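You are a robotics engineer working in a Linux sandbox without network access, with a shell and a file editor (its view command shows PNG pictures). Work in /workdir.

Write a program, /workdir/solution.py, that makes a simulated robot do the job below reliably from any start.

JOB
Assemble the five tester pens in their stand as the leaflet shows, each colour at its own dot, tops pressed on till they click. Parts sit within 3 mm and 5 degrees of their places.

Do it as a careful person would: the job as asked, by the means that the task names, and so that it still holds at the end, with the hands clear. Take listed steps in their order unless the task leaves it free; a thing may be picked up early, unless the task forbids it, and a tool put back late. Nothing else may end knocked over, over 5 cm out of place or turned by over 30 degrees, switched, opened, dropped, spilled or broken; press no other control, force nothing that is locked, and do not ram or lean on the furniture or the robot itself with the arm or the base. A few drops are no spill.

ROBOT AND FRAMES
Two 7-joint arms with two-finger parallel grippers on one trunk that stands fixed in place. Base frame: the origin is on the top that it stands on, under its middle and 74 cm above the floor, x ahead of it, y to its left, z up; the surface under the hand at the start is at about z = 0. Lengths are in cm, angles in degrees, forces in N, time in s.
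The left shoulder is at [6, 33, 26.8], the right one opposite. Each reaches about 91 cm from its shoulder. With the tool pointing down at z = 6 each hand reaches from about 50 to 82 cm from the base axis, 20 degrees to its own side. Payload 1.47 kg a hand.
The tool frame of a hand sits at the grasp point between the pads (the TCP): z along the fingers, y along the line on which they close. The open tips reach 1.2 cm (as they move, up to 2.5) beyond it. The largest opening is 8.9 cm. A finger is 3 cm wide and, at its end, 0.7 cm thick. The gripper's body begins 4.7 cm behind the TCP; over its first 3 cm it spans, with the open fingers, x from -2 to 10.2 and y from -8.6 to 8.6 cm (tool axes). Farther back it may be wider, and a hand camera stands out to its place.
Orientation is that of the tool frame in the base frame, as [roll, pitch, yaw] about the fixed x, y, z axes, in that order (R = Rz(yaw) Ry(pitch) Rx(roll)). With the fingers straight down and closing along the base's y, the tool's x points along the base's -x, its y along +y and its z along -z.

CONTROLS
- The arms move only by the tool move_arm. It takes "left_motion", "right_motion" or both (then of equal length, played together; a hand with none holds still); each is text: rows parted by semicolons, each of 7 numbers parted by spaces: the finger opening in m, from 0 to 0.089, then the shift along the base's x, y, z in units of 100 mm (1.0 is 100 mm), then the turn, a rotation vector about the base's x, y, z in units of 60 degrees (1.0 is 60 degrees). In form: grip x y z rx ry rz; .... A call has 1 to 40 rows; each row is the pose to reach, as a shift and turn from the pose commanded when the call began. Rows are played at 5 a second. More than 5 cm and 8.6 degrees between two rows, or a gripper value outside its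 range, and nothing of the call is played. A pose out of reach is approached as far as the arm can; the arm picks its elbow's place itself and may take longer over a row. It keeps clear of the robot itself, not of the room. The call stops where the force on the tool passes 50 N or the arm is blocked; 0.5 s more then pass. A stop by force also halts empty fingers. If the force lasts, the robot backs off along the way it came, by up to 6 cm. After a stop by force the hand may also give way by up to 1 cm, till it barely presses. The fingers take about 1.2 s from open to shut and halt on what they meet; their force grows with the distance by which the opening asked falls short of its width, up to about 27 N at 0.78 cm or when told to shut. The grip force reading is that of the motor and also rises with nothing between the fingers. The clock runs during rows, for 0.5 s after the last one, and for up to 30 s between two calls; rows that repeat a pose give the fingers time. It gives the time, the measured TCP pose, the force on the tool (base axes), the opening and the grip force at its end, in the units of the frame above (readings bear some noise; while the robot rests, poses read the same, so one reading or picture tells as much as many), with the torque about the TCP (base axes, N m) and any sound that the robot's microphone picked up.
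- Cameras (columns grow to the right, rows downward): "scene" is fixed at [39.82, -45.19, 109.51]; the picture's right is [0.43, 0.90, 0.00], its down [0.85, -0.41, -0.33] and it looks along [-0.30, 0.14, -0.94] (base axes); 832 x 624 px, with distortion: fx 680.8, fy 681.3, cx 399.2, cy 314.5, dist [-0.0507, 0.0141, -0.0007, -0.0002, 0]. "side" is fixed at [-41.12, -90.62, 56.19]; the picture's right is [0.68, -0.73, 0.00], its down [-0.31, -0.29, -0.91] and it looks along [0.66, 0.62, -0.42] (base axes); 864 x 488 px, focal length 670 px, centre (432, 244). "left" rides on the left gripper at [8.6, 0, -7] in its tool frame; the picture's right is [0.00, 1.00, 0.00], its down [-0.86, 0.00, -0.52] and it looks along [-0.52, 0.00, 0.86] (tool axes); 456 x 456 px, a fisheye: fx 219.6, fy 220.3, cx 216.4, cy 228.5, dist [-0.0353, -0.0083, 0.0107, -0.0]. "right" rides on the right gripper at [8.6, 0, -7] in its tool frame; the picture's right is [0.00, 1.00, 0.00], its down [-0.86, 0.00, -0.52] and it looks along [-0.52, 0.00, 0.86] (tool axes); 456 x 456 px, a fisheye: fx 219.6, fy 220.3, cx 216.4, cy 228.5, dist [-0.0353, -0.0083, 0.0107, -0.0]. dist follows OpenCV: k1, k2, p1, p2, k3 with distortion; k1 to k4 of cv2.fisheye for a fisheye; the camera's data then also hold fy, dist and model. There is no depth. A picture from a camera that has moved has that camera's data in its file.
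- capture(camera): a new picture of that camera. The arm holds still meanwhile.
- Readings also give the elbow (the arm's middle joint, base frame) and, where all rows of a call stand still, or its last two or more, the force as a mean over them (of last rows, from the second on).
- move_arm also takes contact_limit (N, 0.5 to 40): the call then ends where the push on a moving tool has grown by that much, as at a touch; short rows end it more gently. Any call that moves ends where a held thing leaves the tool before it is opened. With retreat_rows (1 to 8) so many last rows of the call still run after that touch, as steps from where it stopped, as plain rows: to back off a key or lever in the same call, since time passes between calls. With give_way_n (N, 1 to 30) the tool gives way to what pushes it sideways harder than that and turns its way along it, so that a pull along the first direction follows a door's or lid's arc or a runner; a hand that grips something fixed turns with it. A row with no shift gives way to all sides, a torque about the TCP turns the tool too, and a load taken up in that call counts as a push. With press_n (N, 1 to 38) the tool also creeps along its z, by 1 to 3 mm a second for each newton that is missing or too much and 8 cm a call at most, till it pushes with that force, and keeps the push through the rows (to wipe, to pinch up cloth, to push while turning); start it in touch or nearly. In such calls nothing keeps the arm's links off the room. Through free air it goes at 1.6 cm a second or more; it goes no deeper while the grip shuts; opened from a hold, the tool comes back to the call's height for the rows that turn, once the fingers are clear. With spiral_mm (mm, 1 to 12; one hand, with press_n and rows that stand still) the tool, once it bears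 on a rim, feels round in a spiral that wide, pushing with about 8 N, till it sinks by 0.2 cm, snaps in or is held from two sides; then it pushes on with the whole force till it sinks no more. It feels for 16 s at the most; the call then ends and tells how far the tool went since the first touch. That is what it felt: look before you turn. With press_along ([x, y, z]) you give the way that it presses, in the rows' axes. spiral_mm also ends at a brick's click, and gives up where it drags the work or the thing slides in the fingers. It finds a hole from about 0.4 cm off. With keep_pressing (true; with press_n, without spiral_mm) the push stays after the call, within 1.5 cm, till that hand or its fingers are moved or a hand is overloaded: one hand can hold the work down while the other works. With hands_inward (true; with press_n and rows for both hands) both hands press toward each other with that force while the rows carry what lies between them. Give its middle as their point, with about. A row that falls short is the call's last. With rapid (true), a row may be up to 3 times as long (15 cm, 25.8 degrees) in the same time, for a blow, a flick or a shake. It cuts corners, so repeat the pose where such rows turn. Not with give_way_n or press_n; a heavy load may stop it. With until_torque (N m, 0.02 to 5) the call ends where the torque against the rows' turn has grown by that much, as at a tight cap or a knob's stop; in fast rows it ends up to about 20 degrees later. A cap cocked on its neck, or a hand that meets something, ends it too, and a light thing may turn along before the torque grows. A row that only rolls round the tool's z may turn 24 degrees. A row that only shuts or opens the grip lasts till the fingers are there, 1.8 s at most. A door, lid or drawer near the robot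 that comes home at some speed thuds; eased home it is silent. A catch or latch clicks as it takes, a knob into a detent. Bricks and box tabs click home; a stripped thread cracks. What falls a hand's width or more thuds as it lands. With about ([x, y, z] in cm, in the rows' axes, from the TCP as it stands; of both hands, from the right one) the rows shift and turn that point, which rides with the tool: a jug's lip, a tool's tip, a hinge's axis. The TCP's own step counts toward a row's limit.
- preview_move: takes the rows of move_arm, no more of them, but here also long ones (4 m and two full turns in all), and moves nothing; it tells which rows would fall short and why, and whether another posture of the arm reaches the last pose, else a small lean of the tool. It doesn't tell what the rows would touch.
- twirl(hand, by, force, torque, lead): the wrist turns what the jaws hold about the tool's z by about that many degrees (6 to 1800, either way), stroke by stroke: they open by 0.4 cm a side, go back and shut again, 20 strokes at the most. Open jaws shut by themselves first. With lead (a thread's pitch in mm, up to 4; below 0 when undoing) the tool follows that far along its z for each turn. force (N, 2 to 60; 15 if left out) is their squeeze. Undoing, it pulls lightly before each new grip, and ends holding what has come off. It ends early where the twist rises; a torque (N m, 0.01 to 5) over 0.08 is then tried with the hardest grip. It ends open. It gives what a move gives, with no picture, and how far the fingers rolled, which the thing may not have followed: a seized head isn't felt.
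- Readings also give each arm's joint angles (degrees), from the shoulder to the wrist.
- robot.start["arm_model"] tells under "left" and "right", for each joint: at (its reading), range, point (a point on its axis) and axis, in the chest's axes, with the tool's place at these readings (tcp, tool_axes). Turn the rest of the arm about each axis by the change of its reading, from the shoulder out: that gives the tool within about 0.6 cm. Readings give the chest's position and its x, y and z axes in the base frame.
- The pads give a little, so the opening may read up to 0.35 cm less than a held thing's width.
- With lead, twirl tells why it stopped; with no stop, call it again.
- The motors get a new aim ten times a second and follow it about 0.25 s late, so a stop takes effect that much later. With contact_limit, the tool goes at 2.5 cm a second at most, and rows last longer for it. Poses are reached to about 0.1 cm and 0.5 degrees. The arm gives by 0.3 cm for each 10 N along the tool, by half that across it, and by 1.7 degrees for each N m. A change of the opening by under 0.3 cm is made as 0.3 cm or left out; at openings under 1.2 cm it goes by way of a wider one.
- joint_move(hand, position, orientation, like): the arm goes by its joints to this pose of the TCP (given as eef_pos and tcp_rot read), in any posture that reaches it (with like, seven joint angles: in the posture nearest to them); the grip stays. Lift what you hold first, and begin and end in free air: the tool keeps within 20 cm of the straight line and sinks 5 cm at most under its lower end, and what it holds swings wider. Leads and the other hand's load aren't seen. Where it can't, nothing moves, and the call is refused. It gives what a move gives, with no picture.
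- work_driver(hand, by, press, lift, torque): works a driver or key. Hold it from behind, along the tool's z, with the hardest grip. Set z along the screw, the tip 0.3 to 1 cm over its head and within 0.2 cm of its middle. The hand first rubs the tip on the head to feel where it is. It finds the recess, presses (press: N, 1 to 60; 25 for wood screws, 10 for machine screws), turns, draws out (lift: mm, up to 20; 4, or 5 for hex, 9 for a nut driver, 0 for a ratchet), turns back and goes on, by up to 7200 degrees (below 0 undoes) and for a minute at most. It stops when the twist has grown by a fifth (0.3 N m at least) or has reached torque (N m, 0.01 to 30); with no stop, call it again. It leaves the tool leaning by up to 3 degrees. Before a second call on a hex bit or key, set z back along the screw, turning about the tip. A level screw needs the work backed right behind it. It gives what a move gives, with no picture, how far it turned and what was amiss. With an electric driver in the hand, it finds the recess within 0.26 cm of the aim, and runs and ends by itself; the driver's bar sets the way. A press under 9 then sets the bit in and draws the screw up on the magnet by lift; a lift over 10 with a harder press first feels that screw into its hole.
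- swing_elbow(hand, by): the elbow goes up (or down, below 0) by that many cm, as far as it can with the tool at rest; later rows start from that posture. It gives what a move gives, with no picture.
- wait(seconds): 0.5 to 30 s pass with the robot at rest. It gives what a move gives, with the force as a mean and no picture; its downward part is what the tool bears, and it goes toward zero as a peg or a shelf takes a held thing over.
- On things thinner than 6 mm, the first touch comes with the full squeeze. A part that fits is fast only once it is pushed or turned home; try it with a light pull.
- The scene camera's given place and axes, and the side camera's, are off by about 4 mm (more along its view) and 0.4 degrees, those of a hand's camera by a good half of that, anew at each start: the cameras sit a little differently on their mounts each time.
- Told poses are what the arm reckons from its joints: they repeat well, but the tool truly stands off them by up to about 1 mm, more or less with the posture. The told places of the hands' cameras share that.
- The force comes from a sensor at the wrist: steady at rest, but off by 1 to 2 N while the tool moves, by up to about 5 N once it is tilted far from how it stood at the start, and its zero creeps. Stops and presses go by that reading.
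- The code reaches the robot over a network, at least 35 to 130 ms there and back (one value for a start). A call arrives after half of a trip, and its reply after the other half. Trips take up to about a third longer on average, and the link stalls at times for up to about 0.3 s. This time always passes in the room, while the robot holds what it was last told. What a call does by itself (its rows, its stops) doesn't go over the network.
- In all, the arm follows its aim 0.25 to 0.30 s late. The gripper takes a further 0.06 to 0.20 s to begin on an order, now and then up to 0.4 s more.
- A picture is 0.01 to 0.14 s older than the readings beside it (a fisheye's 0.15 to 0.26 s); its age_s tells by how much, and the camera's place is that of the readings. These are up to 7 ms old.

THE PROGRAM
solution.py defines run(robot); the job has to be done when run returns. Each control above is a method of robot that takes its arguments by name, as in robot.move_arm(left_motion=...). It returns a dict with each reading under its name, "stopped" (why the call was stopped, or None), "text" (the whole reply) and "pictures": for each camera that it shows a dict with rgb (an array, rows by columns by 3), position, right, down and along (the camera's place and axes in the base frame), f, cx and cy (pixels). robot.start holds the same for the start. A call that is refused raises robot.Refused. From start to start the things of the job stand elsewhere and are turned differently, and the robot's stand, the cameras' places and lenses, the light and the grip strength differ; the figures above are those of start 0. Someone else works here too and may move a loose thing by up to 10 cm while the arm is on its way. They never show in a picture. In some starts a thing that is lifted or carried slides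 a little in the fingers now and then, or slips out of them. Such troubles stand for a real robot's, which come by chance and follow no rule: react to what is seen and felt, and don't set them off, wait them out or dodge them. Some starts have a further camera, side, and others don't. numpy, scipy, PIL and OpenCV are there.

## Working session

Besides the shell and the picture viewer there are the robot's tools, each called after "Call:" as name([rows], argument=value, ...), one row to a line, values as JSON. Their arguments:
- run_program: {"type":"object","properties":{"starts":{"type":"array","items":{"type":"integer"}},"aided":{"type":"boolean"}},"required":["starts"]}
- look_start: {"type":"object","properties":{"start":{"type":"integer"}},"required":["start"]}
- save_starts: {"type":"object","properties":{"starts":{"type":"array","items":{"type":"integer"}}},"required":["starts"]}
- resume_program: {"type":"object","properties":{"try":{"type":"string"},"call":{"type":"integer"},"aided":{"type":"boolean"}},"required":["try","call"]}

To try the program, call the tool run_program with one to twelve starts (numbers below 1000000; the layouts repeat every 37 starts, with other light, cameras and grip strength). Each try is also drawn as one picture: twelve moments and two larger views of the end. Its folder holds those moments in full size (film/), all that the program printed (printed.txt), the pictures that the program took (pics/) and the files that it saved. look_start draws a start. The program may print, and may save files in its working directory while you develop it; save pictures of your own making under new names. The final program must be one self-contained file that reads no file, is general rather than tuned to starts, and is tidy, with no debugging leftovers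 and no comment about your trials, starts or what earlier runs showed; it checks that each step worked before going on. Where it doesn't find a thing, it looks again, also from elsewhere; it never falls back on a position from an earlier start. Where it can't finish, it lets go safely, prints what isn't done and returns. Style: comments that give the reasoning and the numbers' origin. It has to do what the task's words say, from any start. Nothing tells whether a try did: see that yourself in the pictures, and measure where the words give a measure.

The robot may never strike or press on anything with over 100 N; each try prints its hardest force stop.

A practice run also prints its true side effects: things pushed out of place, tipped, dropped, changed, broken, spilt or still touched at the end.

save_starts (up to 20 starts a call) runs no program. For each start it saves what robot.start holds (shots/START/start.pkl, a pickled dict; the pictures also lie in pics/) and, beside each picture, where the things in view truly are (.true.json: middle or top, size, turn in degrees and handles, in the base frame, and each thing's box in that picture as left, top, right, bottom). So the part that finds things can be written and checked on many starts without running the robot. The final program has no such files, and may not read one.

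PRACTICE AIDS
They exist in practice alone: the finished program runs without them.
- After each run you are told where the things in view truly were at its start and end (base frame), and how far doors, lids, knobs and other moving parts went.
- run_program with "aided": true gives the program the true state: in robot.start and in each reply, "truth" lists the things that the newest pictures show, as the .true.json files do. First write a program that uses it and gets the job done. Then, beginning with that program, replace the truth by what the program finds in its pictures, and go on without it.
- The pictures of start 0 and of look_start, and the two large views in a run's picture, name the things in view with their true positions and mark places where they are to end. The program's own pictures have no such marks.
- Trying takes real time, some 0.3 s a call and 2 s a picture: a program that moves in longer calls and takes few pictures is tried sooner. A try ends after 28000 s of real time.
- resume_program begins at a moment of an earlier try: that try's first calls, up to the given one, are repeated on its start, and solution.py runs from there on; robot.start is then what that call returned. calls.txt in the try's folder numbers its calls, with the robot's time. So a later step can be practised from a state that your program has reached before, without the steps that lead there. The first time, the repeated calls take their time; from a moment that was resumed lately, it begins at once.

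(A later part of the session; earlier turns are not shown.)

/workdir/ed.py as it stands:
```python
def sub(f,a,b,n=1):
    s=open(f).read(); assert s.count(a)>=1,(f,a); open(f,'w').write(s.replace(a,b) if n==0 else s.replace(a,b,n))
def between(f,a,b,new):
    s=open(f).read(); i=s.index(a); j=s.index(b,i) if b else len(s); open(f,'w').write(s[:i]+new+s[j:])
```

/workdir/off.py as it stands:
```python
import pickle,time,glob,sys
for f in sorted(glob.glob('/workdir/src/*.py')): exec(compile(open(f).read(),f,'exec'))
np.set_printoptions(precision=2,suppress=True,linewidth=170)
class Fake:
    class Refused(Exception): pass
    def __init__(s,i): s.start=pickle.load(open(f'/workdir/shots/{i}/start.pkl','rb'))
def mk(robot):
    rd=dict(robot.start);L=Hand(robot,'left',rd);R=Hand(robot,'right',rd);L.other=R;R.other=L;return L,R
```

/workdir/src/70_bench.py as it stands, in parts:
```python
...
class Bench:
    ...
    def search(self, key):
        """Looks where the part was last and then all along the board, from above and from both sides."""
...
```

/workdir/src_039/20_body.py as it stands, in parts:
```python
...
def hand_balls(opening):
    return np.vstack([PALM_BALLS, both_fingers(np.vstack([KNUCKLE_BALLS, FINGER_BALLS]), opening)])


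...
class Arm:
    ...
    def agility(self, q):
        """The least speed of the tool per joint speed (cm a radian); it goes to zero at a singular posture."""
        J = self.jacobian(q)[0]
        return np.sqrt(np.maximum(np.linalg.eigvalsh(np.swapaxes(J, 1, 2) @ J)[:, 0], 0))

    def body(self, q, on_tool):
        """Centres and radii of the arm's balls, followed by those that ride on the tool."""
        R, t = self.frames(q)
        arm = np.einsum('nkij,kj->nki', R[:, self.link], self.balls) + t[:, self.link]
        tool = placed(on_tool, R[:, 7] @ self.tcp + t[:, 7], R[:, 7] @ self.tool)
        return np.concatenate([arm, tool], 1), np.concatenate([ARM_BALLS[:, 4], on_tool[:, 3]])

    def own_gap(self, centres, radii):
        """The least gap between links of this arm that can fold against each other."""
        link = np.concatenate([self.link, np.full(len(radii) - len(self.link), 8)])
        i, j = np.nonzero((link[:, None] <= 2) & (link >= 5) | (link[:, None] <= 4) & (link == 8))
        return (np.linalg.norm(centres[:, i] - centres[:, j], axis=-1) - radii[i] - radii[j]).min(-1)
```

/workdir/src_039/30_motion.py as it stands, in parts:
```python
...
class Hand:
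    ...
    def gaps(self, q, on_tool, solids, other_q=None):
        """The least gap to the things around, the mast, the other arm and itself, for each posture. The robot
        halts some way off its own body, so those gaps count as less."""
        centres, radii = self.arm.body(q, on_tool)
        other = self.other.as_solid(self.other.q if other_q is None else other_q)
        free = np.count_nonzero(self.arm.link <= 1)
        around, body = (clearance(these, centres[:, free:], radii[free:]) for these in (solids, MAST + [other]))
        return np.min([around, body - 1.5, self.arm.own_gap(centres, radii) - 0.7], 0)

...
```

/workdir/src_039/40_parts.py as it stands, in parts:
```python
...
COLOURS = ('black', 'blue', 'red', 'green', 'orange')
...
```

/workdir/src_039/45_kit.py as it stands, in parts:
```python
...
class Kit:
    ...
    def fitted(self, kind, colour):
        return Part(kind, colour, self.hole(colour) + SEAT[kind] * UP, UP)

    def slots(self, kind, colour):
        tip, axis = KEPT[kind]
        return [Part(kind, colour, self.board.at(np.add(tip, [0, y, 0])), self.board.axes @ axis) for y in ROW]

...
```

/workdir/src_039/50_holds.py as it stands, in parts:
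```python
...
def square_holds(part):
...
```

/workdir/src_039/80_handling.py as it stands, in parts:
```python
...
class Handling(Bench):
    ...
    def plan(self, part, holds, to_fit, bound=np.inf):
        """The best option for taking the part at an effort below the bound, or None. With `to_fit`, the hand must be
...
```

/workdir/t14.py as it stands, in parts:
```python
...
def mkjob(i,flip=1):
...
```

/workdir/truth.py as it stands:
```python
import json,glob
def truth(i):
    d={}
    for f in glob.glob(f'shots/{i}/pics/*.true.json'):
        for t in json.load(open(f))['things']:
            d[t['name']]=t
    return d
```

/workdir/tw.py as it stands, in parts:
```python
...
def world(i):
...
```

Call:
run_program(starts=[2,4,5,6], aided=true)

```text
start 2: the program ran to its end; ended at 2342 s after 1284 calls; force stops 0; side effects: none; picture: runs/040_start2/film.png
truly, at the start (base frame, cm): black pen barrel middle [21.9, 27.4, 2.7], turned -90.0 degrees; bare black refill middle [25.5, -16.3, 6.6], turned -90.0 degrees; blue pen barrel middle [21.9, 40.0, 2.7], turned -90.0 degrees; bare blue refill middle [25.5, -28.8, 6.6], turned -90.0 degrees; red pen barrel middle [21.9, 31.6, 2.7], turned -90.0 degrees; bare red refill middle [25.5, -20.4, 6.6], turned -90.0 degrees; green pen barrel middle [21.9, 23.2, 2.7], turned -90.0 degrees; bare green refill middle [25.5, -12.1, 6.6], turned -90.0 degrees; orange pen barrel middle [21.9, 35.8, 2.7], turned -90.0 degrees; bare orange refill middle [25.5, -24.6, 6.6], turned -90.0 degrees; black pen top middle [14.5, -22.5, 1.5], turned -143.0 degrees; blue pen top middle [22.4, -24.1, 1.5], turned -42.0 degrees; red pen top middle [20.2, -30.8, 1.5], turned -5.0 degrees; green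 pen top middle [17.6, -12.1, 3.5], turned -90.0 degrees; orange pen top middle [17.6, -16.3, 3.5], turned -90.0 degrees; tester pen leaflet middle [44.4, 4.3, 13.3], turned -94.0 degrees
truly, at the end (base frame, cm): black pen barrel middle [21.6, 17.8, 7.4], turned 27.0 degrees; bare black refill middle [21.6, 17.8, 6.9], turned -75.0 degrees; blue pen barrel middle [21.6, 13.7, 7.4], turned 5.0 degrees; bare blue refill middle [21.6, 13.7, 6.9], turned -95.0 degrees; red pen barrel middle [21.8, 9.4, 7.4], turned 24.0 degrees; bare red refill middle [21.8, 9.4, 6.9], turned -100.0 degrees; green pen barrel middle [21.8, 31.3, 2.7], turned -89.0 degrees; bare green refill middle [25.9, -8.1, 6.6], turned -89.0 degrees; orange pen barrel middle [21.8, 1.0, 7.4], turned -21.0 degrees; bare orange refill middle [21.8, 1.0, 6.9], turned -77.0 degrees; black pen top middle [21.6, 17.8, 14.3], turned 1.0 degrees; blue pen top middle [21.6, 13.7, 14.3], turned 71.0 degrees; red pen top middle [37.0, 45.5, 0.6], turned 151.0 degrees; green pen top middle [17.9, -8.1, 3.5], turned -90.0 degrees; orange pen top middle [21.8, 1.0, 14.3], turned -163.0 degrees
rm did not arrive
  #1005 join l [27.58, 42.55, 9.21] F [0.3, 1.0, 0.6] w 2.21 []
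  #1008 REFUSED left 
  #1009 REFUSED left 
  #1011 REFUSED left 
  #1013 REFUSED left 
  #1015 REFUSED left 
Setback: the left arm did not arrive
  #1014 join l [29.05, 42.54, 12.08] F [-0.3, 1.2, 0.6] w 2.21 []
  #1017 REFUSED left 
  #1018 REFUSED left 
  #1020 REFUSED left 
  #1022 REFUSED left 
  #1024 REFUSED left 
Setback: the left arm did not arrive
  #1023 join l [30.4, 42.73, 12.51] F [-0.4, 1.1, 0.8] w 2.21 []
  #1026 REFUSED left 
  #1027 REFUSED left 
#1031 take top blue l [30.   2.5 -1. ] c0.3/5 op 2.3 [ 0.06  0.05 -0.07] tilt 90
#1059 take top red l [11.   0.1] c0.8/3 op 4.4 [-0.05 -0.08 -0.07] tilt 90
#1082 take top red r [45.   2.3 -1. ] c0.8/6 op 2.3 [ 0.03  0.01 -0.07] tilt 90
Setback: the fingers closed to 0.4 cm on the red top
  #1096 move r [26.4, 46.91, 2.95] F [-0.2, 0.2, 0.0] w 2.28 []
#1111 push r [  8.5  14.  -90.  -18. ] [-0.   5.1] f 15 c2.1 gone 4.8
  #1141 WRONG top red [-0.07  0.36 -0.07] tilt 90
  #1141 review stand [20.88  9.34  5.97] 0.5 board [21.88  9.49  0.92] 0.9
  #1175 WRONG top red [-0.07  0.36 -0.07] tilt 90
#1175 take top black l [  4. -10.] c4.4/8 op 2.1 [-0.16  0.05 -0.07] tilt 90
  grip 1.22
  #1187 join l [17.95, -21.9, 8.69] F [1.0, 2.4, 1.2] w 0.0 ['stopped (left hand): the held thing left the tool; the commanded pose is now the measured one']
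Setback: the left arm was stopped on its way
  #1187 join l [17.95, -21.9, 8.69] F [1.0, 2.4, 1.2] w 0.0 ['stopped (left hand): the hel
Setback: the black top slipped from the fingers
  #1188 search top black
#1194 take top black l [ 6.  -0.1] c0.7/2 op 4.3 [ 0.03  0.   -0.07] tilt 90
#1217 take top black l [30.   2.5 -1. ] c0.3/3 op 2.3 [ 0.12  0.02 -0.07] tilt 90
  #1247 WRONG top red [-0.07  0.36 -0.07] tilt 90
  #1247 WRONG top red [-0.07  0.36 -0.07] tilt 90
  #1247 WRONG top red [-0.07  0.36 -0.07] tilt 90
  #1258 seat top black 2 [0.03 0.06 0.01] true [-0.    0.06 -0.07]
  #1258 seat top blue 2 [0.01 0.03 0.02] true [-0.04  0.16 -0.07]
  #1258 seat top orange 2 [ 0.12 -0.15 -0.01] true [ 0.04  0.06 -0.07]
  #1258 straighten top orange
  #1282 seat top black 2 [0.03 0.04 0.03] true [-0.    0.06 -0.07]
  #1282 seat top blue 2 [-0.01  0.05  0.03] true [-0.04  0.16 -0.07]
  #1282 seat top orange 2 [ 0.1  -0.12  0.01] true [ 0.04  0.06 -0.07]
END missing [('barrel', 'red'), ('barrel', 'green'), ('barrel', 'orange'), ('refill', 'green'), ('top', 'red'), ('top', 'green')] n 1284 cpu 267

start 4: the program ran to its end; ended at 73 s after 24 calls; force stops 0; side effects: none; picture: runs/040_start4/film.png
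truly, at the start (base frame, cm): black pen barrel middle [31.9, 27.4, 2.7], turned -90.0 degrees; bare black refill middle [35.5, -16.3, 6.6], turned -90.0 degrees; blue pen barrel middle [31.9, 40.0, 2.7], turned -90.0 degrees; bare blue refill middle [35.5, -28.8, 6.6], turned -90.0 degrees; red pen barrel middle [31.9, 31.6, 2.7], turned -90.0 degrees; bare red refill middle [35.5, -20.4, 6.6], turned -90.0 degrees; green pen barrel middle [31.9, 23.2, 2.7], turned -90.0 degrees; bare green refill middle [35.5, -12.1, 6.6], turned -90.0 degrees; orange pen barrel middle [31.9, 35.8, 2.7], turned -90.0 degrees; bare orange refill middle [35.5, -24.6, 6.6], turned -90.0 degrees; black pen top middle [27.6, -20.5, 3.5], turned -90.0 degrees; blue pen top middle [24.8, -22.8, 1.5], turned 5.0 degrees; red pen top middle [31.2, -30.5, 1.5], turned -93.0 degrees; green pen top middle [25.4, -9.4, 1.5], turned -73.0 degrees; orange pen top middle [27.6, -16.3, 3.5], turned -90.0 degrees; tester pen leaflet middle [55.8, -3.6, 13.3], turned -85.0 degrees
truly, at the end (base frame, cm): black pen barrel middle [31.9, 27.4, 2.7], turned -90.0 degrees; bare black refill middle [35.5, -16.3, 6.6], turned -90.0 degrees; blue pen barrel middle [31.9, 40.0, 2.7], turned -90.0 degrees; bare blue refill middle [35.5, -28.8, 6.6], turned -90.0 degrees; red pen barrel middle [31.9, 31.6, 2.7], turned -90.0 degrees; bare red refill middle [35.5, -20.4, 6.6], turned -90.0 degrees; green pen barrel middle [31.9, 23.2, 2.7], turned -90.0 degrees; bare green refill middle [35.5, -12.1, 6.6], turned -90.0 degrees; orange pen barrel middle [31.9, 35.8, 2.7], turned -90.0 degrees; bare orange refill middle [35.5, -24.6, 6.6], turned -90.0 degrees; black pen top middle [27.6, -20.5, 3.5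], turned -90.0 degrees; blue pen top middle [24.8, -22.8, 1.5], turned 5.0 degrees; red pen top middle [31.2, -30.5, 1.5], turned -93.0 degrees; green pen top middle [25.4, -9.4, 1.5], turned -73.0 degrees; orange pen top middle [27.6, -16.3, 3.5], turned -90.0 degrees
ey
    above += self.tune(hand)
             ~~~~~~~~~^^^^^^
  File "solution.py", line 1219, in tune
    views += self.look_at(self.kit.stand.origin + 0.1 * UP, 20, direction, [hand], turns)
             ~~~~~~~~~~~~^^^^^^^^^^^^^^^^^^^^^^^^^^^^^^^^^^^^^^^^^^^^^^^^^^^^^^^^^^^^^^^^
  File "solution.py", line 1195, in look_at
    self.go(hand, q[np.unravel_index(cost.argmin(), cost.shape)])
    ~~~~~~~^^^^^^^^^^^^^^^^^^^^^^^^^^^^^^^^^^^^^^^^^^^^^^^^^^^^^^
  File "solution.py", line 1177, in go
    hand.travel(q, self.obstacles())
    ~~~~~~~~~~~^^^^^^^^^^^^^^^^^^^^^
  File "solution.py", line 390, in travel
    nodes = [self.q] + self.route(goal, solids, detour=attempt > 1)
                       ~~~~~~~~~~^^^^^^^^^^^^^^^^^^^^^^^^^^^^^^^^^^
  File "solution.py", line 384, in route
    raise Trouble('no free way for the %s arm' % self.side)
<run_path>.Trouble: no free way for the right arm

END missing [('barrel', 'black'), ('barrel', 'blue'), ('barrel', 'red'), ('barrel', 'green'), ('barrel', 'orange'), ('refill', 'black'), ('refill', 'blue'), ('refill', 'red'), ('refill', 'green'), ('refill', 'orange'), ('top', 'black'), ('top', 'blue'), ('top', 'red'), ('top', 'green'), ('top', 'orange')] n 24 cpu 40

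start 5: the program ran to its end; ended at 1425 s after 815 calls; force stops 0; side effects: none; picture: runs/040_start5/film.png
truly, at the start (base frame, cm): black pen barrel middle [26.9, 7.4, 2.7], turned -90.0 degrees; bare black refill middle [30.5, -36.3, 6.6], turned -90.0 degrees; blue pen barrel middle [26.9, 20.0, 2.7], turned -90.0 degrees; bare blue refill middle [30.5, -48.8, 6.6], turned -90.0 degrees; red pen barrel middle [26.9, 11.6, 2.7], turned -90.0 degrees; bare red refill middle [30.5, -40.4, 6.6], turned -90.0 degrees; green pen barrel middle [26.9, 3.2, 2.7], turned -90.0 degrees; bare green refill middle [30.5, -32.1, 6.6], turned -90.0 degrees; orange pen barrel middle [26.9, 15.8, 2.7], turned -90.0 degrees; bare orange refill middle [30.5, -44.6, 6.6], turned -90.0 degrees; black pen top middle [26.2, -40.4, 1.5], turned 57.0 degrees; blue pen top middle [20.0, -45.5, 1.5], turned -14.0 degrees; red pen top middle [32.1, -51.7, 1.5], turned 92.0 degrees; green pen top middle [19.6, -30.2, 1.5], turned 26.0 degrees; orange pen top middle [19.8, -36.7, 1.5], turned 14.0 degrees; pen tester stand middle [25.8, -14.5, 3.4], turned -90.0 degrees
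truly, at the end (base frame, cm): black pen barrel middle [28.0, -6.3, 7.4], turned 160.0 degrees; bare black refill middle [28.0, -6.3, 6.9], turned -58.0 degrees; blue pen barrel middle [28.1, -10.3, 7.4], turned 17.0 degrees; bare blue refill middle [28.1, -10.3, 6.9], turned -20.0 degrees; red pen barrel middle [28.3, -14.7, 7.4], turned 24.0 degrees; bare red refill middle [28.3, -14.7, 6.9], turned -54.0 degrees; green pen barrel middle [28.5, -18.7, 7.4], turned -137.0 degrees; bare green refill middle [28.6, -18.7, 6.9], turned -59.0 degrees; orange pen barrel middle [28.8, -22.9, 7.4], turned -156.0 degrees; bare orange refill middle [28.7, -22.9, 6.9], turned -55.0 degrees; blue pen top middle [28.1, -10.3, 14.3], turned -70.0 degrees; red pen top middle [28.3, -14.7, 14.3], turned -82.0 degrees; green pen top middle [28.5, -18.7, 14.3], turned 140.0 degrees; orange pen top middle [28.8, -22.9, 14.3], turned -124.0 degrees
7
#465 take top red r [9.  0.1] c1.7/3 op 4.4 [ 0.   -0.05 -0.07] tilt 90
#485 take top red r [30.   2.5 -1. ] c0.3/4 op 2.3 [-0.03 -0.08 -0.07] tilt 90
#515 take top green l [10. 10.] c2.6/6 op 2.6 [ 0.03 -0.01 -0.07] tilt 90
  grip 1.24
#544 take top green l [30.   2.5 -1. ] c0.3/3 op 2.3 [ 0.03  0.05 -0.07] tilt 90
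#577 push l [  5.  24.  90. -25.] [4.2  0.01] f 15 c2.6 gone 3.5
  #607 review stand [ 27.57 -14.69   5.95] 2.5 board [ 28.52 -14.65   0.92] 2.5
#630 take top orange r [  0. -25.] c2.8/6 op 4.4 [ 0.05  0.03 -0.07] tilt 90
#651 take top orange r [0.  3.9 1. ] c0.6/5 op 2.3 [-0.01  0.04 -0.07] tilt 90
  #695 seat top black 2 [ 0.   -0.03 -0.03] true [-0.01 -0.03 -0.05]
  #695 seat top blue 2 [-0.03  0.06  0.02] true [-0.09  0.16 -0.05]
  #695 seat top red 2 [-0.02 -0.09  0.06] true [-0.07 -0.04 -0.05]
  #695 seat top green 2 [0.04 0.06 0.07] true [-0.05  0.15 -0.05]
  #695 seat top orange 2 [0.15 0.08 0.01] true [ 0.07  0.15 -0.05]
  #695 straighten top orange
  #721 seat top black 2 [-0.01 -0.04 -0.03] true [-0.01 -0.03 -0.05]
  #721 seat top blue 2 [-0.07  0.05  0.04] true [-0.09  0.16 -0.05]
  #721 seat top red 2 [-0.03 -0.1   0.07] true [-0.07 -0.04 -0.05]
  #721 seat top green 2 [0.03 0.05 0.07] true [-0.05  0.15 -0.05]
  #721 seat top orange 2 [ 0.17  0.09 -0.02] true [ 0.07  0.15 -0.05]
  #721 straighten top orange
  #747 seat top black 2 [-0.04 -0.03 -0.16] true [-0.01 -0.03 -0.05]
  #747 seat top blue 2 [-0.06  0.11  0.02] true [-0.09  0.16 -0.05]
  #747 seat top red 2 [-0.03 -0.05  0.06] true [-0.07 -0.04 -0.05]
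  #747 seat top green 2 [0.05 0.1  0.07] true [-0.05  0.15 -0.05]
  #747 seat top orange 2 [0.13 0.1  0.02] true [ 0.07  0.15 -0.05]
  #747 straighten top orange
  #772 seat top black 2 [-0.03 -0.01 -0.14] true [-0.01 -0.03 -0.05]
  #772 seat top blue 2 [-0.05  0.08  0.03] true [-0.09  0.16 -0.05]
  #772 seat top red 2 [-0.02 -0.06  0.05] true [-0.07 -0.04 -0.05]
  #772 seat top green 2 [0.05 0.08 0.07] true [-0.05  0.15 -0.05]
  #772 seat top orange 2 [0.13 0.12 0.03] true [ 0.07  0.15 -0.05]
  #772 straighten top orange
  #799 seat top black 2 [-0.   -0.05 -0.04] true [-0.01 -0.03 -0.05]
  #799 seat top blue 2 [-0.03  0.07  0.02] true [-0.09  0.16 -0.05]
  #799 seat top red 2 [-0.03 -0.1   0.08] true [-0.07 -0.04 -0.05]
  #799 seat top green 2 [0.03 0.06 0.07] true [-0.05  0.15 -0.05]
  #799 seat top orange 2 [0.14 0.1  0.02] true [ 0.07  0.15 -0.05]
  #799 straighten top orange
END missing [('top', 'orange')] n 815 cpu 116

start 6: the program ran to its end; ended at 39 s after 14 calls; force stops 0; side effects: none; picture: runs/040_start6/film.png
truly, at the start (base frame, cm): black pen barrel middle [31.9, 27.4, 2.7], turned -90.0 degrees; bare black refill middle [35.5, -16.3, 6.6], turned -90.0 degrees; blue pen barrel middle [31.9, 40.0, 2.7], turned -90.0 degrees; bare blue refill middle [35.5, -28.8, 6.6], turned -90.0 degrees; red pen barrel middle [31.9, 31.6, 2.7], turned -90.0 degrees; bare red refill middle [35.5, -20.4, 6.6], turned -90.0 degrees; green pen barrel middle [31.9, 23.2, 2.7], turned -90.0 degrees; bare green refill middle [35.5, -12.1, 6.6], turned -90.0 degrees; orange pen barrel middle [31.9, 35.8, 2.7], turned -90.0 degrees; bare orange refill middle [35.5, -24.6, 6.6], turned -90.0 degrees; black pen top middle [31.0, -18.4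, 1.5], turned 20.0 degrees; blue pen top middle [32.6, -27.4, 1.5], turned 31.0 degrees; red pen top middle [26.3, -32.3, 1.5], turned 38.0 degrees; green pen top middle [27.6, -12.1, 3.5], turned -90.0 degrees; orange pen top middle [27.6, -16.3, 3.5], turned -90.0 degrees; pen tester stand middle [30.8, 5.5, 3.4], turned -90.0 degrees
truly, at the end (base frame, cm): black pen barrel middle [31.9, 27.4, 2.7], turned -90.0 degrees; bare black refill middle [35.5, -16.3, 6.6], turned -90.0 degrees; blue pen barrel middle [31.9, 40.0, 2.7], turned -90.0 degrees; bare blue refill middle [35.5, -28.8, 6.6], turned -90.0 degrees; red pen barrel middle [31.9, 31.6, 2.7], turned -90.0 degrees; bare red refill middle [35.5, -20.4, 6.6], turned -90.0 degrees; green pen barrel middle [31.9, 23.2, 2.7], turned -90.0 degrees; bare green refill middle [35.5, -12.1, 6.6], turned -90.0 degrees; orange pen barrel middle [31.9, 35.8, 2.7], turned -90.0 degrees; bare orange refill middle [35.5, -24.6, 6.6], turned -90.0 degrees; black pen top middle [31.0, -18.4, 1.5], turned 20.0 degrees; blue pen top middle [32.6, -27.4, 1.5], turned 31.0 degrees; red pen top middle [26.3, -32.3, 1.5], turned 38.0 degrees; green pen top middle [27.6, -12.1, 3.5], turned -90.0 degrees; orange pen top middle [27.6, -16.3, 3.5], turned -90.0 degrees
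ey
    above += self.tune(hand)
             ~~~~~~~~~^^^^^^
  File "solution.py", line 1219, in tune
    views += self.look_at(self.kit.stand.origin + 0.1 * UP, 20, direction, [hand], turns)
             ~~~~~~~~~~~~^^^^^^^^^^^^^^^^^^^^^^^^^^^^^^^^^^^^^^^^^^^^^^^^^^^^^^^^^^^^^^^^
  File "solution.py", line 1195, in look_at
    self.go(hand, q[np.unravel_index(cost.argmin(), cost.shape)])
    ~~~~~~~^^^^^^^^^^^^^^^^^^^^^^^^^^^^^^^^^^^^^^^^^^^^^^^^^^^^^^
  File "solution.py", line 1177, in go
    hand.travel(q, self.obstacles())
    ~~~~~~~~~~~^^^^^^^^^^^^^^^^^^^^^
  File "solution.py", line 390, in travel
    nodes = [self.q] + self.route(goal, solids, detour=attempt > 1)
                       ~~~~~~~~~~^^^^^^^^^^^^^^^^^^^^^^^^^^^^^^^^^^
  File "solution.py", line 384, in route
    raise Trouble('no free way for the %s arm' % self.side)
<run_path>.Trouble: no free way for the right arm

END missing [('barrel', 'black'), ('barrel', 'blue'), ('barrel', 'red'), ('barrel', 'green'), ('barrel', 'orange'), ('refill', 'black'), ('refill', 'blue'), ('refill', 'red'), ('refill', 'green'), ('refill', 'orange'), ('top', 'black'), ('top', 'blue'), ('top', 'red'), ('top', 'green'), ('top', 'orange')] n 14 cpu 19
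```

```bash
cd /workdir && cut -c1-200 runs/040_start6/all.txt; echo; cut -c1-200 runs/040_start4/all.txt | tail -5; echo; head -60 runs/040_start2/printed.txt | cut -c1-170; cat tw.py
```

```text
  #1 move l [38.11, 8.83, 33.04] F [-0.2, -0.2, 0.1] w 8.88 [] survey f [48.0, -15.3, -9.6, 115.7, -2.5, 79.3, -140.8]
  #2 join l [45.82, 14.13, 54.18] F [-0.3, -0.3, 0.2] w 8.88 [] <genexpr> travel [30.0, -30.1, -4.0, 110.3, 0.1, 59.7, -71.4]
  #3 join l [39.27, 24.13, 78.33] F [-0.2, -0.2, -0.1] w 8.88 [] <genexpr> travel [14.9, -45.0, 0.0, 105.0, 0.2, 39.8, -0.2]
  #4 join r [33.92, -15.59, 34.67] F [-0.2, 0.0, -0.3] w 8.88 [] <genexpr> travel [63.2, -21.7, -32.0, 114.7, 2.1, 95.7, -130.7]
  #7 join r [33.31, 0.97, 34.71] F [-0.1, 0.1, -0.2] w 8.88 [] <genexpr> travel [66.8, -5.4, -23.4, 103.6, 14.8, 86.6, -108.3]
  #10 join r [35.83, 2.38, 16.74] F [-0.1, 0.0, -0.1] w 8.88 [] <genexpr> travel [63.7, 6.9, -21.8, 119.6, 22.0, 61.4, -119.8]
  #13 join r [49.7, -7.02, 46.68] F [-0.4, -0.1, -0.2] w 8.88 [] <genexpr> travel [40.6, -19.0, -12.0, 112.0, 10.6, 51.0, -59.7]
  #14 join r [39.29, -24.08, 78.21] F [-0.3, 0.2, 0.2] w 8.88 [] <genexpr> travel [14.6, -44.9, 0.2, 105.0, 0.4, 40.0, -0.5]

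  #18 join r [34.0, 4.21, 17.84] F [0.0, 0.3, -0.3] w 8.89 [] <genexpr> travel [79.0, 36.4, -54.9, 95.5, -128.6, -71.6, -50.3]
  #21 join r [39.85, 10.16, 66.57] F [0.5, 0.1, -0.8] w 8.89 [] <genexpr> travel [66.9, 2.5, -42.4, 90.3, -77.8, -55.3, -46.7]
  #22 join r [30.61, -35.73, 102.48] F [0.3, 0.1, -1.1] w 8.89 [] <genexpr> travel [59.3, -30.7, -36.0, 85.6, -26.7, -39.2, -42.0]
  #23 join r [37.53, -31.84, 95.81] F [-0.1, -0.2, -0.9] w 8.89 [] <genexpr> travel [38.3, -38.2, -18.0, 95.5, -13.2, 0.6, -22.3]
  #24 join r [39.22, -24.15, 78.33] F [0.3, -0.2, -0.1] w 8.89 [] <genexpr> travel [15.4, -45.0, -0.2, 104.9, -0.5, 40.0, 0.0]

  grip 1.16
Setback: no hand gets to the place for the part that it holds
  #135 move l [22.15, 23.18, 13.1] F [0.6, -0.3, -0.2] w 1.16 []
  grip 1.16
  grip 1.19
  grip 1.16
  grip 1.16
  grip 1.19
  grip 1.19
  grip 1.16
  grip 1.16
  grip 1.16
  grip 1.16
  grip 1.16
  grip 1.16
  grip 1.16
  grip 1.19
  grip 1.16
  grip 1.19
  grip 1.19
  grip 1.22
  grip 1.16
  grip 1.19
  grip 1.19
  grip 1.16
  grip 1.16
  grip 1.16
  grip 1.16
  grip 1.19
  grip 1.16
  grip 1.19
  grip 1.19
  #655 seat barrel red 3 None true [ 0.17 -0.08 -0.07]
  #655 seat barrel orange 3 None true [ 0.07  0.02 -0.07]
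  #692 seat barrel blue 3 None true [ 0.07  0.02 -0.07]
  #692 seat barrel red 3 None true [ 0.17 -0.08 -0.07]
  #692 seat barrel orange 3 None true [ 0.07  0.02 -0.07]
  #743 seat barrel red 3 None true [ 0.17 -0.08 -0.07]
  #743 seat barrel orange 3 None true [ 0.07  0.02 -0.07]
  #782 seat barrel red 3 None true [ 0.17  0.02 -0.07]
  #782 seat barrel orange 3 None true [-0.03  0.12 -0.07]
  #823 seat barrel red 3 None true [ 0.17  0.02 -0.07]
  #823 seat barrel orange 3 None true [-0.03  0.12 -0.07]
#942 stage top
#978 take top blue l [6.  0.1] c4.4/6 op 3.9 [ 0.08 -0.02 -0.07] tilt 90
  grip 1.22
  #999 REFUSED left 
  #1000 REFUSED left 
  #1002 REFUSED left 
  #1004 REFUSED left 
  #1006 REFUSED left 
Setback: the left arm did not arrive
  #1005 join l [27.58, 42.55, 9.21] F [0.3, 1.0, 0.6] w 2.21 []
  #1008 REFUSED left 
  #1009 REFUSED left 
  #1011 REFUSED left 
  #1013 REFUSED left 
  #1015 REFUSED left 
Setback: the left arm did not arrive
  #1014 join l [29.05, 42.54, 12.08] F [-0.3, 1.2, 0.6] w 2.21 []
# truth-based world for offline tests
from off import *
from truth import truth
def world(i):
    t=truth(i)
    bl=[v for k,v in t.items() if 'barrel' in k];rf=[v for k,v in t.items() if 'refill' in k]
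    Sx=np.median([v['centre'][0] for v in bl])-1.1 if bl else np.median([v['centre'][0] for v in rf])-4.7
    off={'blue':34.5,'orange':30.3,'red':26.1,'black':21.9,'green':17.7}
    Sy=np.median([v['centre'][1]-off[v['name'].split()[0]] for v in bl])
    I=np.eye(3)
    fix=dict(table=Box([0,0,-5],I,[400,400,10]),board=Box([Sx+.2,Sy,0.45],I,[15.5,75,0.9]),stand=Box([Sx,Sy,3.4],I,[7,23,5]),
      block=Box([Sx+4.7,Sy-26,3.15],I,[3.6,21,4.5]),rack=Box([Sx-3.2,Sy-26,1.7],I,[3.5,20.8,1.6]),
      rail1=Box([Sx+1.1-3.2,Sy+26.1,1.75],I,[1.2,21,1.7]),rail2=Box([Sx+1.1+3.2,Sy+26.1,1.75],I,[1.2,21,1.7]))
    parts={}
    for k,v in t.items():
        w=k.split()
        if 'barrel' in k: parts['barrel',w[0]]=Part('barrel',w[0],np.array(v['centre'])-[5.9,0,0],[1,0,0])
        elif 'refill' in k: parts['refill',w[1]]=Part('refill',w[1],np.array(v['centre'])-[0,0,5.25],[0,0,1])
        elif 'pen top' in k:
            a=UP if v['tilt']<20 else heading(v['yaw']+90)
            parts['top',w[0]]=Part('top',w[0],np.array(v['centre'])-1.8*a,a)
    return Sx,Sy,fix,parts
```

```bash
cd /workdir && grep -h REFUSED runs/03*/all.txt runs/040*/all.txt | sed 's/^#[0-9]* REFUSED \[[^]]*\]//' | cut -c1-260 | sed 's/[0-9.-]\+/N/g' | sort | uniq -c; awk -F'#' '{n=$2+0} n>=985 && n<=1031' runs/040_start2/all.txt | cut -c1-170
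```

```text
     17  it found no way there; nothing moved
  #985 move l [21.97, -24.13, 5.45] F [0.2, 0.8, 0.5] w 3.91 [] aim lower [72.9, 35.5, 1.7, 97.2, -1.3, 47.3, -104.9]
  #986 move l [22.12, -24.13, 5.56] F [0.1, 1.0, 0.6] w 3.91 [] aim lower [72.8, 35.4, 1.7, 97.1, -1.3, 47.5, -105.0]
  #987 move l [21.99, -24.12, 5.43] F [-0.1, 0.7, 0.8] w 3.91 [] aim lower [72.9, 35.5, 1.8, 97.2, -1.3, 47.3, -104.9]
  #988 move l [21.98, -24.11, 3.56] F [0.2, 1.3, 0.6] w 3.91 [] lower take [72.7, 37.4, 1.9, 97.5, -1.6, 45.1, -104.7]
  #989 move l [21.98, -24.11, 3.56] F [-0.1, 1.0, 0.6] w 1.22 [] set_opening take [72.7, 37.4, 1.9, 97.5, -1.6, 45.1, -104.7]
  #990 move l [22.03, -24.07, 11.6] F [0.0, 0.7, 0.6] w 1.22 [] take f [73.3, 29.9, 1.2, 95.1, -0.7, 55.0, -105.3]
  #991 join l [29.28, -12.04, 25.37] F [0.7, 0.4, 0.5] w 1.22 [] <genexpr> travel [36.2, 6.1, 20.6, 107.1, 15.1, 67.5, -68.4]
  #992 join l [39.69, 10.52, 30.38] F [0.1, 0.7, 0.5] w 1.22 [] <genexpr> travel [-0.5, -24.1, 25.5, 127.8, 20.0, 67.2, -30.8]
  #993 join l [37.28, 33.21, 27.94] F [-0.7, 1.1, 0.7] w 1.22 [] <genexpr> travel [-37.1, -53.6, 31.0, 148.4, 23.5, 66.7, 8.6]
  #994 join l [26.62, 48.3, 10.65] F [0.2, 1.0, 1.2] w 1.22 [] <genexpr> travel [-77.7, -43.7, 46.4, 166.0, 38.2, 54.1, 54.5]
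  #995 move l [26.6, 48.27, 7.69] F [0.3, 0.9, 0.7] w 1.22 [] reach set_down [-78.6, -37.0, 50.4, 167.9, 40.8, 45.6, 54.2]
  #996 move l [26.56, 48.27, 2.67] F [-0.3, 0.7, 1.2] w 1.22 ['stopped in row 19 (left hand): the force on the tool changed by as much as was asked; the commanded pose no
  #997 move l [26.56, 48.27, 2.67] F [0.0, 0.9, 0.8] w 2.21 [] set_opening let_go [-80.0, -18.5, 53.9, 170.1, 36.7, 25.7, 58.3]
  #998 move l [26.51, 48.27, 10.65] F [0.4, 0.6, 0.8] w 2.21 [] let_go set_down [-74.0, -41.6, 42.3, 166.5, 34.6, 52.3, 57.2]
#999 REFUSED [-57. -54.  62. 170.  37.  51.  69.] it found no way there; nothing moved
#1000 REFUSED [-57. -54.  62. 170.  37.  51.  69.] it found no way there; nothing moved
  #1001 join l [26.91, 43.75, 8.96] F [0.6, 0.6, 0.5] w 2.21 [] <genexpr> travel [-63.2, -45.9, 51.4, 169.5, 34.5, 51.7, 66.7]
#1002 REFUSED [-57. -54.  62. 170.  37.  51.  69.] it found no way there; nothing moved
  #1003 join l [28.53, 42.89, 10.31] F [0.3, 1.0, 0.4] w 2.21 [] <genexpr> travel [-60.1, -47.0, 51.5, 167.5, 32.0, 52.7, 70.3]
#1004 REFUSED [-57. -54.  62. 170.  37.  51.  69.] it found no way there; nothing moved
  #1005 join l [27.58, 42.55, 9.21] F [0.3, 1.0, 0.6] w 2.21 [] <genexpr> travel [-57.3, -47.0, 55.8, 169.2, 28.7, 50.6, 74.1]
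#1006 REFUSED [-57. -54.  62. 170.  37.  51.  69.] it found no way there; nothing moved
  #1007 move l [27.54, 42.61, 17.26] F [0.2, 1.2, 0.8] w 2.21 [] recover f [-55.8, -57.5, 43.2, 161.8, 20.9, 68.4, 71.0]
#1008 REFUSED [-53. -49.  57. 171.  30.  48.  74.] it found no way there; nothing moved
#1009 REFUSED [-53. -49.  57. 171.  30.  48.  74.] it found no way there; nothing moved
  #1010 join l [26.45, 42.11, 14.19] F [0.0, 0.7, 0.5] w 2.21 [] <genexpr> travel [-54.3, -54.8, 47.3, 165.0, 21.5, 65.1, 74.3]
#1011 REFUSED [-53. -49.  57. 171.  30.  48.  74.] it found no way there; nothing moved
  #1012 join l [29.28, 43.04, 11.66] F [-0.4, 1.1, 0.8] w 2.21 [] <genexpr> travel [-55.6, -53.6, 57.4, 168.3, 28.4, 51.0, 75.1]
#1013 REFUSED [-53. -49.  57. 171.  30.  48.  74.] it found no way there; nothing moved
  #1014 join l [29.05, 42.54, 12.08] F [-0.3, 1.2, 0.6] w 2.21 [] <genexpr> travel [-52.4, -53.8, 51.6, 169.4, 28.4, 52.0, 68.1]
#1015 REFUSED [-53. -49.  57. 171.  30.  48.  74.] it found no way there; nothing moved
  #1016 move l [29.06, 42.6, 20.0] F [-0.1, 1.2, 0.8] w 2.21 [] recover f [-54.0, -61.9, 41.1, 160.7, 20.9, 68.1, 64.7]
#1017 REFUSED [-54. -50.  58. 171.  32.  49.  73.] it found no way there; nothing moved
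#1018 REFUSED [-54. -50.  58. 171.  32.  49.  73.] it found no way there; nothing moved
  #1019 join l [30.85, 41.55, 18.4] F [-0.4, 1.3, 0.7] w 2.21 [] <genexpr> travel [-52.0, -57.9, 44.2, 161.0, 22.4, 63.2, 66.2]
#1020 REFUSED [-54. -50.  58. 171.  32.  49.  73.] it found no way there; nothing moved
  #1021 join l [29.33, 43.03, 12.36] F [-0.1, 1.1, 1.1] w 2.21 [] <genexpr> travel [-52.8, -53.7, 51.4, 169.3, 27.7, 51.0, 72.1]
#1022 REFUSED [-54. -50.  58. 171.  32.  49.  73.] it found no way there; nothing moved
  #1023 join l [30.4, 42.73, 12.51] F [-0.4, 1.1, 0.8] w 2.21 [] <genexpr> travel [-51.5, -51.9, 50.8, 168.9, 26.6, 48.5, 74.6]
#1024 REFUSED [-54. -50.  58. 171.  32.  49.  73.] it found no way there; nothing moved
  #1025 move l [30.35, 42.7, 20.07] F [0.0, 1.0, 0.6] w 2.21 [] recover f [-51.7, -59.9, 40.5, 160.9, 19.6, 64.1, 71.8]
#1026 REFUSED [-52. -48.  55. 171.  27.  47.  76.] it found no way there; nothing moved
#1027 REFUSED [-52. -48.  55. 171.  27.  47.  76.] it found no way there; nothing moved
  #1028 join l [29.05, 44.3, 13.65] F [0.0, 1.0, 0.4] w 2.21 [] <genexpr> travel [-53.2, -53.6, 47.1, 168.5, 23.1, 51.9, 75.4]
  #1029 join l [28.4, 42.04, 9.43] F [0.1, 0.9, 0.5] w 2.21 [] <genexpr> travel [-50.9, -46.8, 53.5, 171.0, 25.6, 46.6, 77.5]
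```

```bash
cd /workdir && cat off.py; cat > t32.py <<'P'
from t14 import *
import glob,re
job=mkjob(0);H=dict(zip('lr',job.hands))
print(H['l'].arm.low,H['l'].arm.high)
ok=[];bad=[]
for f in sorted(glob.glob('runs/0[34]*/all.txt')+glob.glob('runs/02[4-9]*/all.txt')):
    L=open(f).read().split('\n')
    for i,l in enumerate(L):
        if 'REFUSED' in l:
            q=np.array(re.search(r'\[(.*?)\]',l).group(1).split(),float)
            prev=[m for m in L[:i] if 'REFUSED' not in m][-1]
            bad.append((f[5:-8],l.split()[0],prev.split()[2],q,np.array(eval(prev[prev.rindex('['):]))))
        elif ' join ' in l or ' move ' in l:
            try: ok.append((l.split()[2],np.array(eval(l[l.rindex('['):]),float),' join ' in l))
            except Exception: pass
def own(h,q):
    c,r=h.arm.body(q,hand_balls(2.2));link=np.concatenate([h.arm.link,np.full(len(r)-len(h.arm.link),8)])
    out={}
    for a,b in ((0,5),(1,5),(2,5),(0,6),(1,6),(2,6),(0,7),(0,8),(1,8),(2,8),(3,8),(4,8)):
        i,j=np.nonzero((link[:,None]==a)&(link==b))
        out[a,b]=(np.linalg.norm(c[:,i]-c[:,j],axis=-1)-r[i]-r[j]).min(-1)
    return np.array(list(out.values())).T,list(out)
for b in bad:
    g,n=own(H[b[2]],b[3]);print(*b[:4],'from',b[4].round(),'ag %.1f'%H[b[2]].arm.agility(b[3])[0],g[0].round(1))
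G=np.vstack([own(H[s],np.array([q for t,q,j in ok if t==s and j and len(q)==7]))[0] for s in 'lr'])
print(n,len(G));print(np.sort(G,0)[:6].round(1))
Q=np.array([q for t,q,j in ok if j and len(q)==7]);print(np.sort(Q[:,3])[-20:])
P
python3 t32.py
```

```text
import pickle,time,glob,sys
for f in sorted(glob.glob('/workdir/src/*.py')): exec(compile(open(f).read(),f,'exec'))
np.set_printoptions(precision=2,suppress=True,linewidth=170)
class Fake:
    class Refused(Exception): pass
    def __init__(s,i): s.start=pickle.load(open(f'/workdir/shots/{i}/start.pkl','rb'))
def mk(robot):
    rd=dict(robot.start);L=Hand(robot,'left',rd);R=Hand(robot,'right',rd);L.other=R;R.other=L;return L,R
[-175. -116. -175.   -3. -175.  -95. -175.] [175. 118. 175. 181. 175. 178. 175.]
040_start2 #999 l [-57. -54.  62. 170.  37.  51.  69.] from [-74. -42.  42. 166.  35.  52.  57.] ag 8.7 [14.9  4.5  2.2 15.5  6.2  3.2 16.9 12.7 12.4 10.5 33.1 23.8]
040_start2 #1000 l [-57. -54.  62. 170.  37.  51.  69.] from [-74. -42.  42. 166.  35.  52.  57.] ag 8.7 [14.9  4.5  2.2 15.5  6.2  3.2 16.9 12.7 12.4 10.5 33.1 23.8]
040_start2 #1002 l [-57. -54.  62. 170.  37.  51.  69.] from [-63. -46.  51. 170.  34.  52.  67.] ag 8.7 [14.9  4.5  2.2 15.5  6.2  3.2 16.9 12.7 12.4 10.5 33.1 23.8]
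040_start2 #1004 l [-57. -54.  62. 170.  37.  51.  69.] from [-60. -47.  52. 168.  32.  53.  70.] ag 8.7 [14.9  4.5  2.2 15.5  6.2  3.2 16.9 12.7 12.4 10.5 33.1 23.8]
040_start2 #1006 l [-57. -54.  62. 170.  37.  51.  69.] from [-57. -47.  56. 169.  29.  51.  74.] ag 8.7 [14.9  4.5  2.2 15.5  6.2  3.2 16.9 12.7 12.4 10.5 33.1 23.8]
040_start2 #1008 l [-53. -49.  57. 171.  30.  48.  74.] from [-56. -58.  43. 162.  21.  68.  71.] ag 8.3 [15.1  5.2  2.3 15.2  5.9  3.4 16.6 12.4 12.4 10.8 33.2 24. ]
040_start2 #1009 l [-53. -49.  57. 171.  30.  48.  74.] from [-56. -58.  43. 162.  21.  68.  71.] ag 8.3 [15.1  5.2  2.3 15.2  5.9  3.4 16.6 12.4 12.4 10.8 33.2 24. ]
040_start2 #1011 l [-53. -49.  57. 171.  30.  48.  74.] from [-54. -55.  47. 165.  22.  65.  74.] ag 8.3 [15.1  5.2  2.3 15.2  5.9  3.4 16.6 12.4 12.4 10.8 33.2 24. ]
040_start2 #1013 l [-53. -49.  57. 171.  30.  48.  74.] from [-56. -54.  57. 168.  28.  51.  75.] ag 8.3 [15.1  5.2  2.3 15.2  5.9  3.4 16.6 12.4 12.4 10.8 33.2 24. ]
040_start2 #1015 l [-53. -49.  57. 171.  30.  48.  74.] from [-52. -54.  52. 169.  28.  52.  68.] ag 8.3 [15.1  5.2  2.3 15.2  5.9  3.4 16.6 12.4 12.4 10.8 33.2 24. ]
040_start2 #1017 l [-54. -50.  58. 171.  32.  49.  73.] from [-54. -62.  41. 161.  21.  68.  65.] ag 8.4 [14.9  4.9  2.2 15.2  5.9  3.2 16.5 12.3 12.3 10.6 33.2 23.9]
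040_start2 #1018 l [-54. -50.  58. 171.  32.  49.  73.] from [-54. -62.  41. 161.  21.  68.  65.] ag 8.4 [14.9  4.9  2.2 15.2  5.9  3.2 16.5 12.3 12.3 10.6 33.2 23.9]
040_start2 #1020 l [-54. -50.  58. 171.  32.  49.  73.] from [-52. -58.  44. 161.  22.  63.  66.] ag 8.4 [14.9  4.9  2.2 15.2  5.9  3.2 16.5 12.3 12.3 10.6 33.2 23.9]
040_start2 #1022 l [-54. -50.  58. 171.  32.  49.  73.] from [-53. -54.  51. 169.  28.  51.  72.] ag 8.4 [14.9  4.9  2.2 15.2  5.9  3.2 16.5 12.3 12.3 10.6 33.2 23.9]
040_start2 #1024 l [-54. -50.  58. 171.  32.  49.  73.] from [-52. -52.  51. 169.  27.  48.  75.] ag 8.4 [14.9  4.9  2.2 15.2  5.9  3.2 16.5 12.3 12.3 10.6 33.2 23.9]
040_start2 #1026 l [-52. -48.  55. 171.  27.  47.  76.] from [-52. -60.  40. 161.  20.  64.  72.] ag 8.3 [15.5  5.6  2.5 15.4  6.   3.6 16.9 12.7 12.6 11.1 33.3 24. ]
040_start2 #1027 l [-52. -48.  55. 171.  27.  47.  76.] from [-52. -60.  40. 161.  20.  64.  72.] ag 8.3 [15.5  5.6  2.5 15.4  6.   3.6 16.9 12.7 12.6 11.1 33.3 24. ]
[(0, 5), (1, 5), (2, 5), (0, 6), (1, 6), (2, 6), (0, 7), (0, 8), (1, 8), (2, 8), (3, 8), (4, 8)] 2587
[[11.3  3.5  2.6 10.9  3.1  3.7  9.8  2.9  1.1  1.8 15.3  6.8]
 [11.4  4.5  3.  11.2  3.3  3.7  9.9  2.9  1.1  2.  15.5  7.7]
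 [12.4  4.9  3.2 11.5  3.4  3.8  9.9  3.1  1.1  2.1 16.1  7.7]
 [12.6  5.1  3.4 11.9  4.   4.3 10.4  3.3  1.2  2.6 16.3  8. ]
 [13.8  5.5  3.4 12.2  4.   4.5 10.5  3.8  1.2  3.1 17.6  8.2]
 [14.6  5.8  3.4 12.3  4.5  4.6 10.6  3.9  1.7  3.8 17.8  9.5]]
[170.3 170.5 170.6 170.6 170.7 170.9 171.  171.3 171.4 171.4 172.3 172.6 173.4 173.6 174.1 174.3 174.7 175.8 176.2 176.3]
```

```bash
cd /workdir && python3 - <<'P'
from ed import *
f='src/20_body.py'
between(f,"    def own_gap(",None,'''    def own_gap(self, centres, radii):
        """The least gap between links of this arm that can fold against each other, beyond what the robot itself
        insists on: 0.7 cm at the hand and 2.2 cm at the forearm."""
        link = np.concatenate([self.link, np.full(len(radii) - len(self.link), 8)])
        i, j = np.nonzero((link[:, None] <= 2) & (link >= 5) | (link[:, None] <= 4) & (link == 8))
        least = radii[i] + radii[j] + np.where(link[j] == 8, 0.7, 2.2)
        return (np.linalg.norm(centres[:, i] - centres[:, j], axis=-1) - least).min(-1)
''')
sub('src/30_motion.py',"self.arm.own_gap(centres, radii) - 0.7]","self.arm.own_gap(centres, radii)]")
P
cat > t33.py <<'P'
from t14 import *
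seen=set()
L=[]
for i in range(37):
    Sx,Sy,fix,parts=world(i);k=(round(Sx),round(Sy))
    if k not in seen: seen.add(k);L.append(i)
for i in L[int(sys.argv[1])::2]:
    Sx,Sy,fix,parts=world(i);job=mkjob(i);job.fitted=set();kit=job.kit
    for n,c in enumerate(('blue','orange','red','black','green')):
        job.parts['barrel',c]=kit.slots('barrel',c)[n];job.parts['refill',c]=kit.slots('refill',c)[4-n]
    out=[]
    for kind in ('barrel','refill'):
      for c in COLOURS:
        p=job.parts[kind,c];r=job.plan(p,square_holds(p),True,60)
        out.append('%s%s%.1f/%.0f'%(r.hand.side[0],r.hold.style[0],r.hold.cost,r.effort) if False else '%s%d:%.1f/%.1f'%(r.hand.side[0],r.hold.style[0],r.hold.cost,r.effort) if r else 'NONE')
        job.parts[kind,c]=kit.fitted(kind,c);job.fitted.add((kind,c))
    print(i,'%.0f %.0f'%(Sx,Sy),*out,flush=True)
P
export OMP_NUM_THREADS=1; (python3 t33.py 0 > a.txt & python3 t33.py 1 > b.txt; wait); sort -k2,2n -k3,3n a.txt b.txt
```

```text
25 21 -20 r30:0.2/3.7 r30:0.2/5.1 r30:0.2/4.8 r30:0.2/5.5 r25:2.0/8.1 r70:0.8/1.8 r90:0.0/1.4 r70:0.7/1.7 r70:0.7/1.9 r70:0.7/1.7
0 21 -14 r30:0.2/3.7 r30:0.2/5.1 r30:0.2/4.9 r30:0.2/5.4 r30:0.2/5.4 r70:0.8/2.0 r90:0.0/1.5 r70:0.8/1.8 r70:0.7/1.8 r70:0.7/1.6
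7 21 -10 r30:0.2/3.6 r30:0.2/5.1 r30:0.2/4.9 r30:0.2/6.5 r30:0.2/5.2 r70:0.8/2.0 r70:0.7/1.7 r70:0.8/2.0 r70:0.7/1.5 r70:0.7/1.7
8 21 -4 r30:0.2/3.7 r30:0.2/5.7 r30:0.2/4.8 NONE r30:0.2/6.7 r70:0.8/1.8 r70:0.7/1.9 r70:0.7/1.9 r70:0.7/1.4 r70:0.7/1.9
2 21 6 r30:0.2/5.4 l30:0.2/6.7 l30:0.2/6.7 NONE NONE r90:0.0/1.4 r70:0.8/2.1 r70:0.7/1.6 r90:0.0/0.8 r70:0.7/1.5
11 26 -20 r30:0.2/3.7 r30:0.2/4.9 r30:0.2/4.6 l30:0.2/5.7 NONE r90:0.0/1.3 r90:0.0/0.9 r90:0.0/1.3 r70:0.7/1.4 r70:0.7/1.5
5 26 -14 r30:0.2/3.7 r30:0.2/4.9 r30:0.2/4.7 r30:0.2/4.7 r30:0.2/5.5 r90:0.0/1.5 r90:0.0/0.9 r90:0.0/1.3 r70:0.7/1.4 r70:0.7/1.5
12 26 -10 r30:0.2/3.6 r30:0.2/5.3 r30:0.2/4.7 r30:0.2/5.5 r30:0.2/5.1 r90:0.0/1.5 r90:0.0/1.2 r90:0.0/1.4 r90:0.0/1.2 r90:0.0/1.4
3 31 -14 r30:0.2/3.1 r30:0.2/4.0 r30:0.2/3.9 r30:0.2/4.3 r30:0.2/5.3 r90:0.0/0.8 r90:0.0/0.7 r90:0.0/0.7 r90:0.0/0.6 r90:0.0/0.7
1 31 -4 r30:0.2/3.5 l30:0.2/6.6 r30:0.2/4.2 r30:0.2/3.9 l30:0.2/6.1 r90:0.0/0.8 r90:0.0/0.8 r90:0.0/0.7 r90:0.0/0.5 r90:0.0/0.7
4 31 6 l25:2.0/8.7 l25:2.0/8.6 l30:0.2/6.1 r30:0.2/4.4 l25:2.0/10.8 r90:0.0/0.8 r90:0.0/0.9 r90:0.0/0.7 r90:0.0/0.5 r90:0.0/0.6
```

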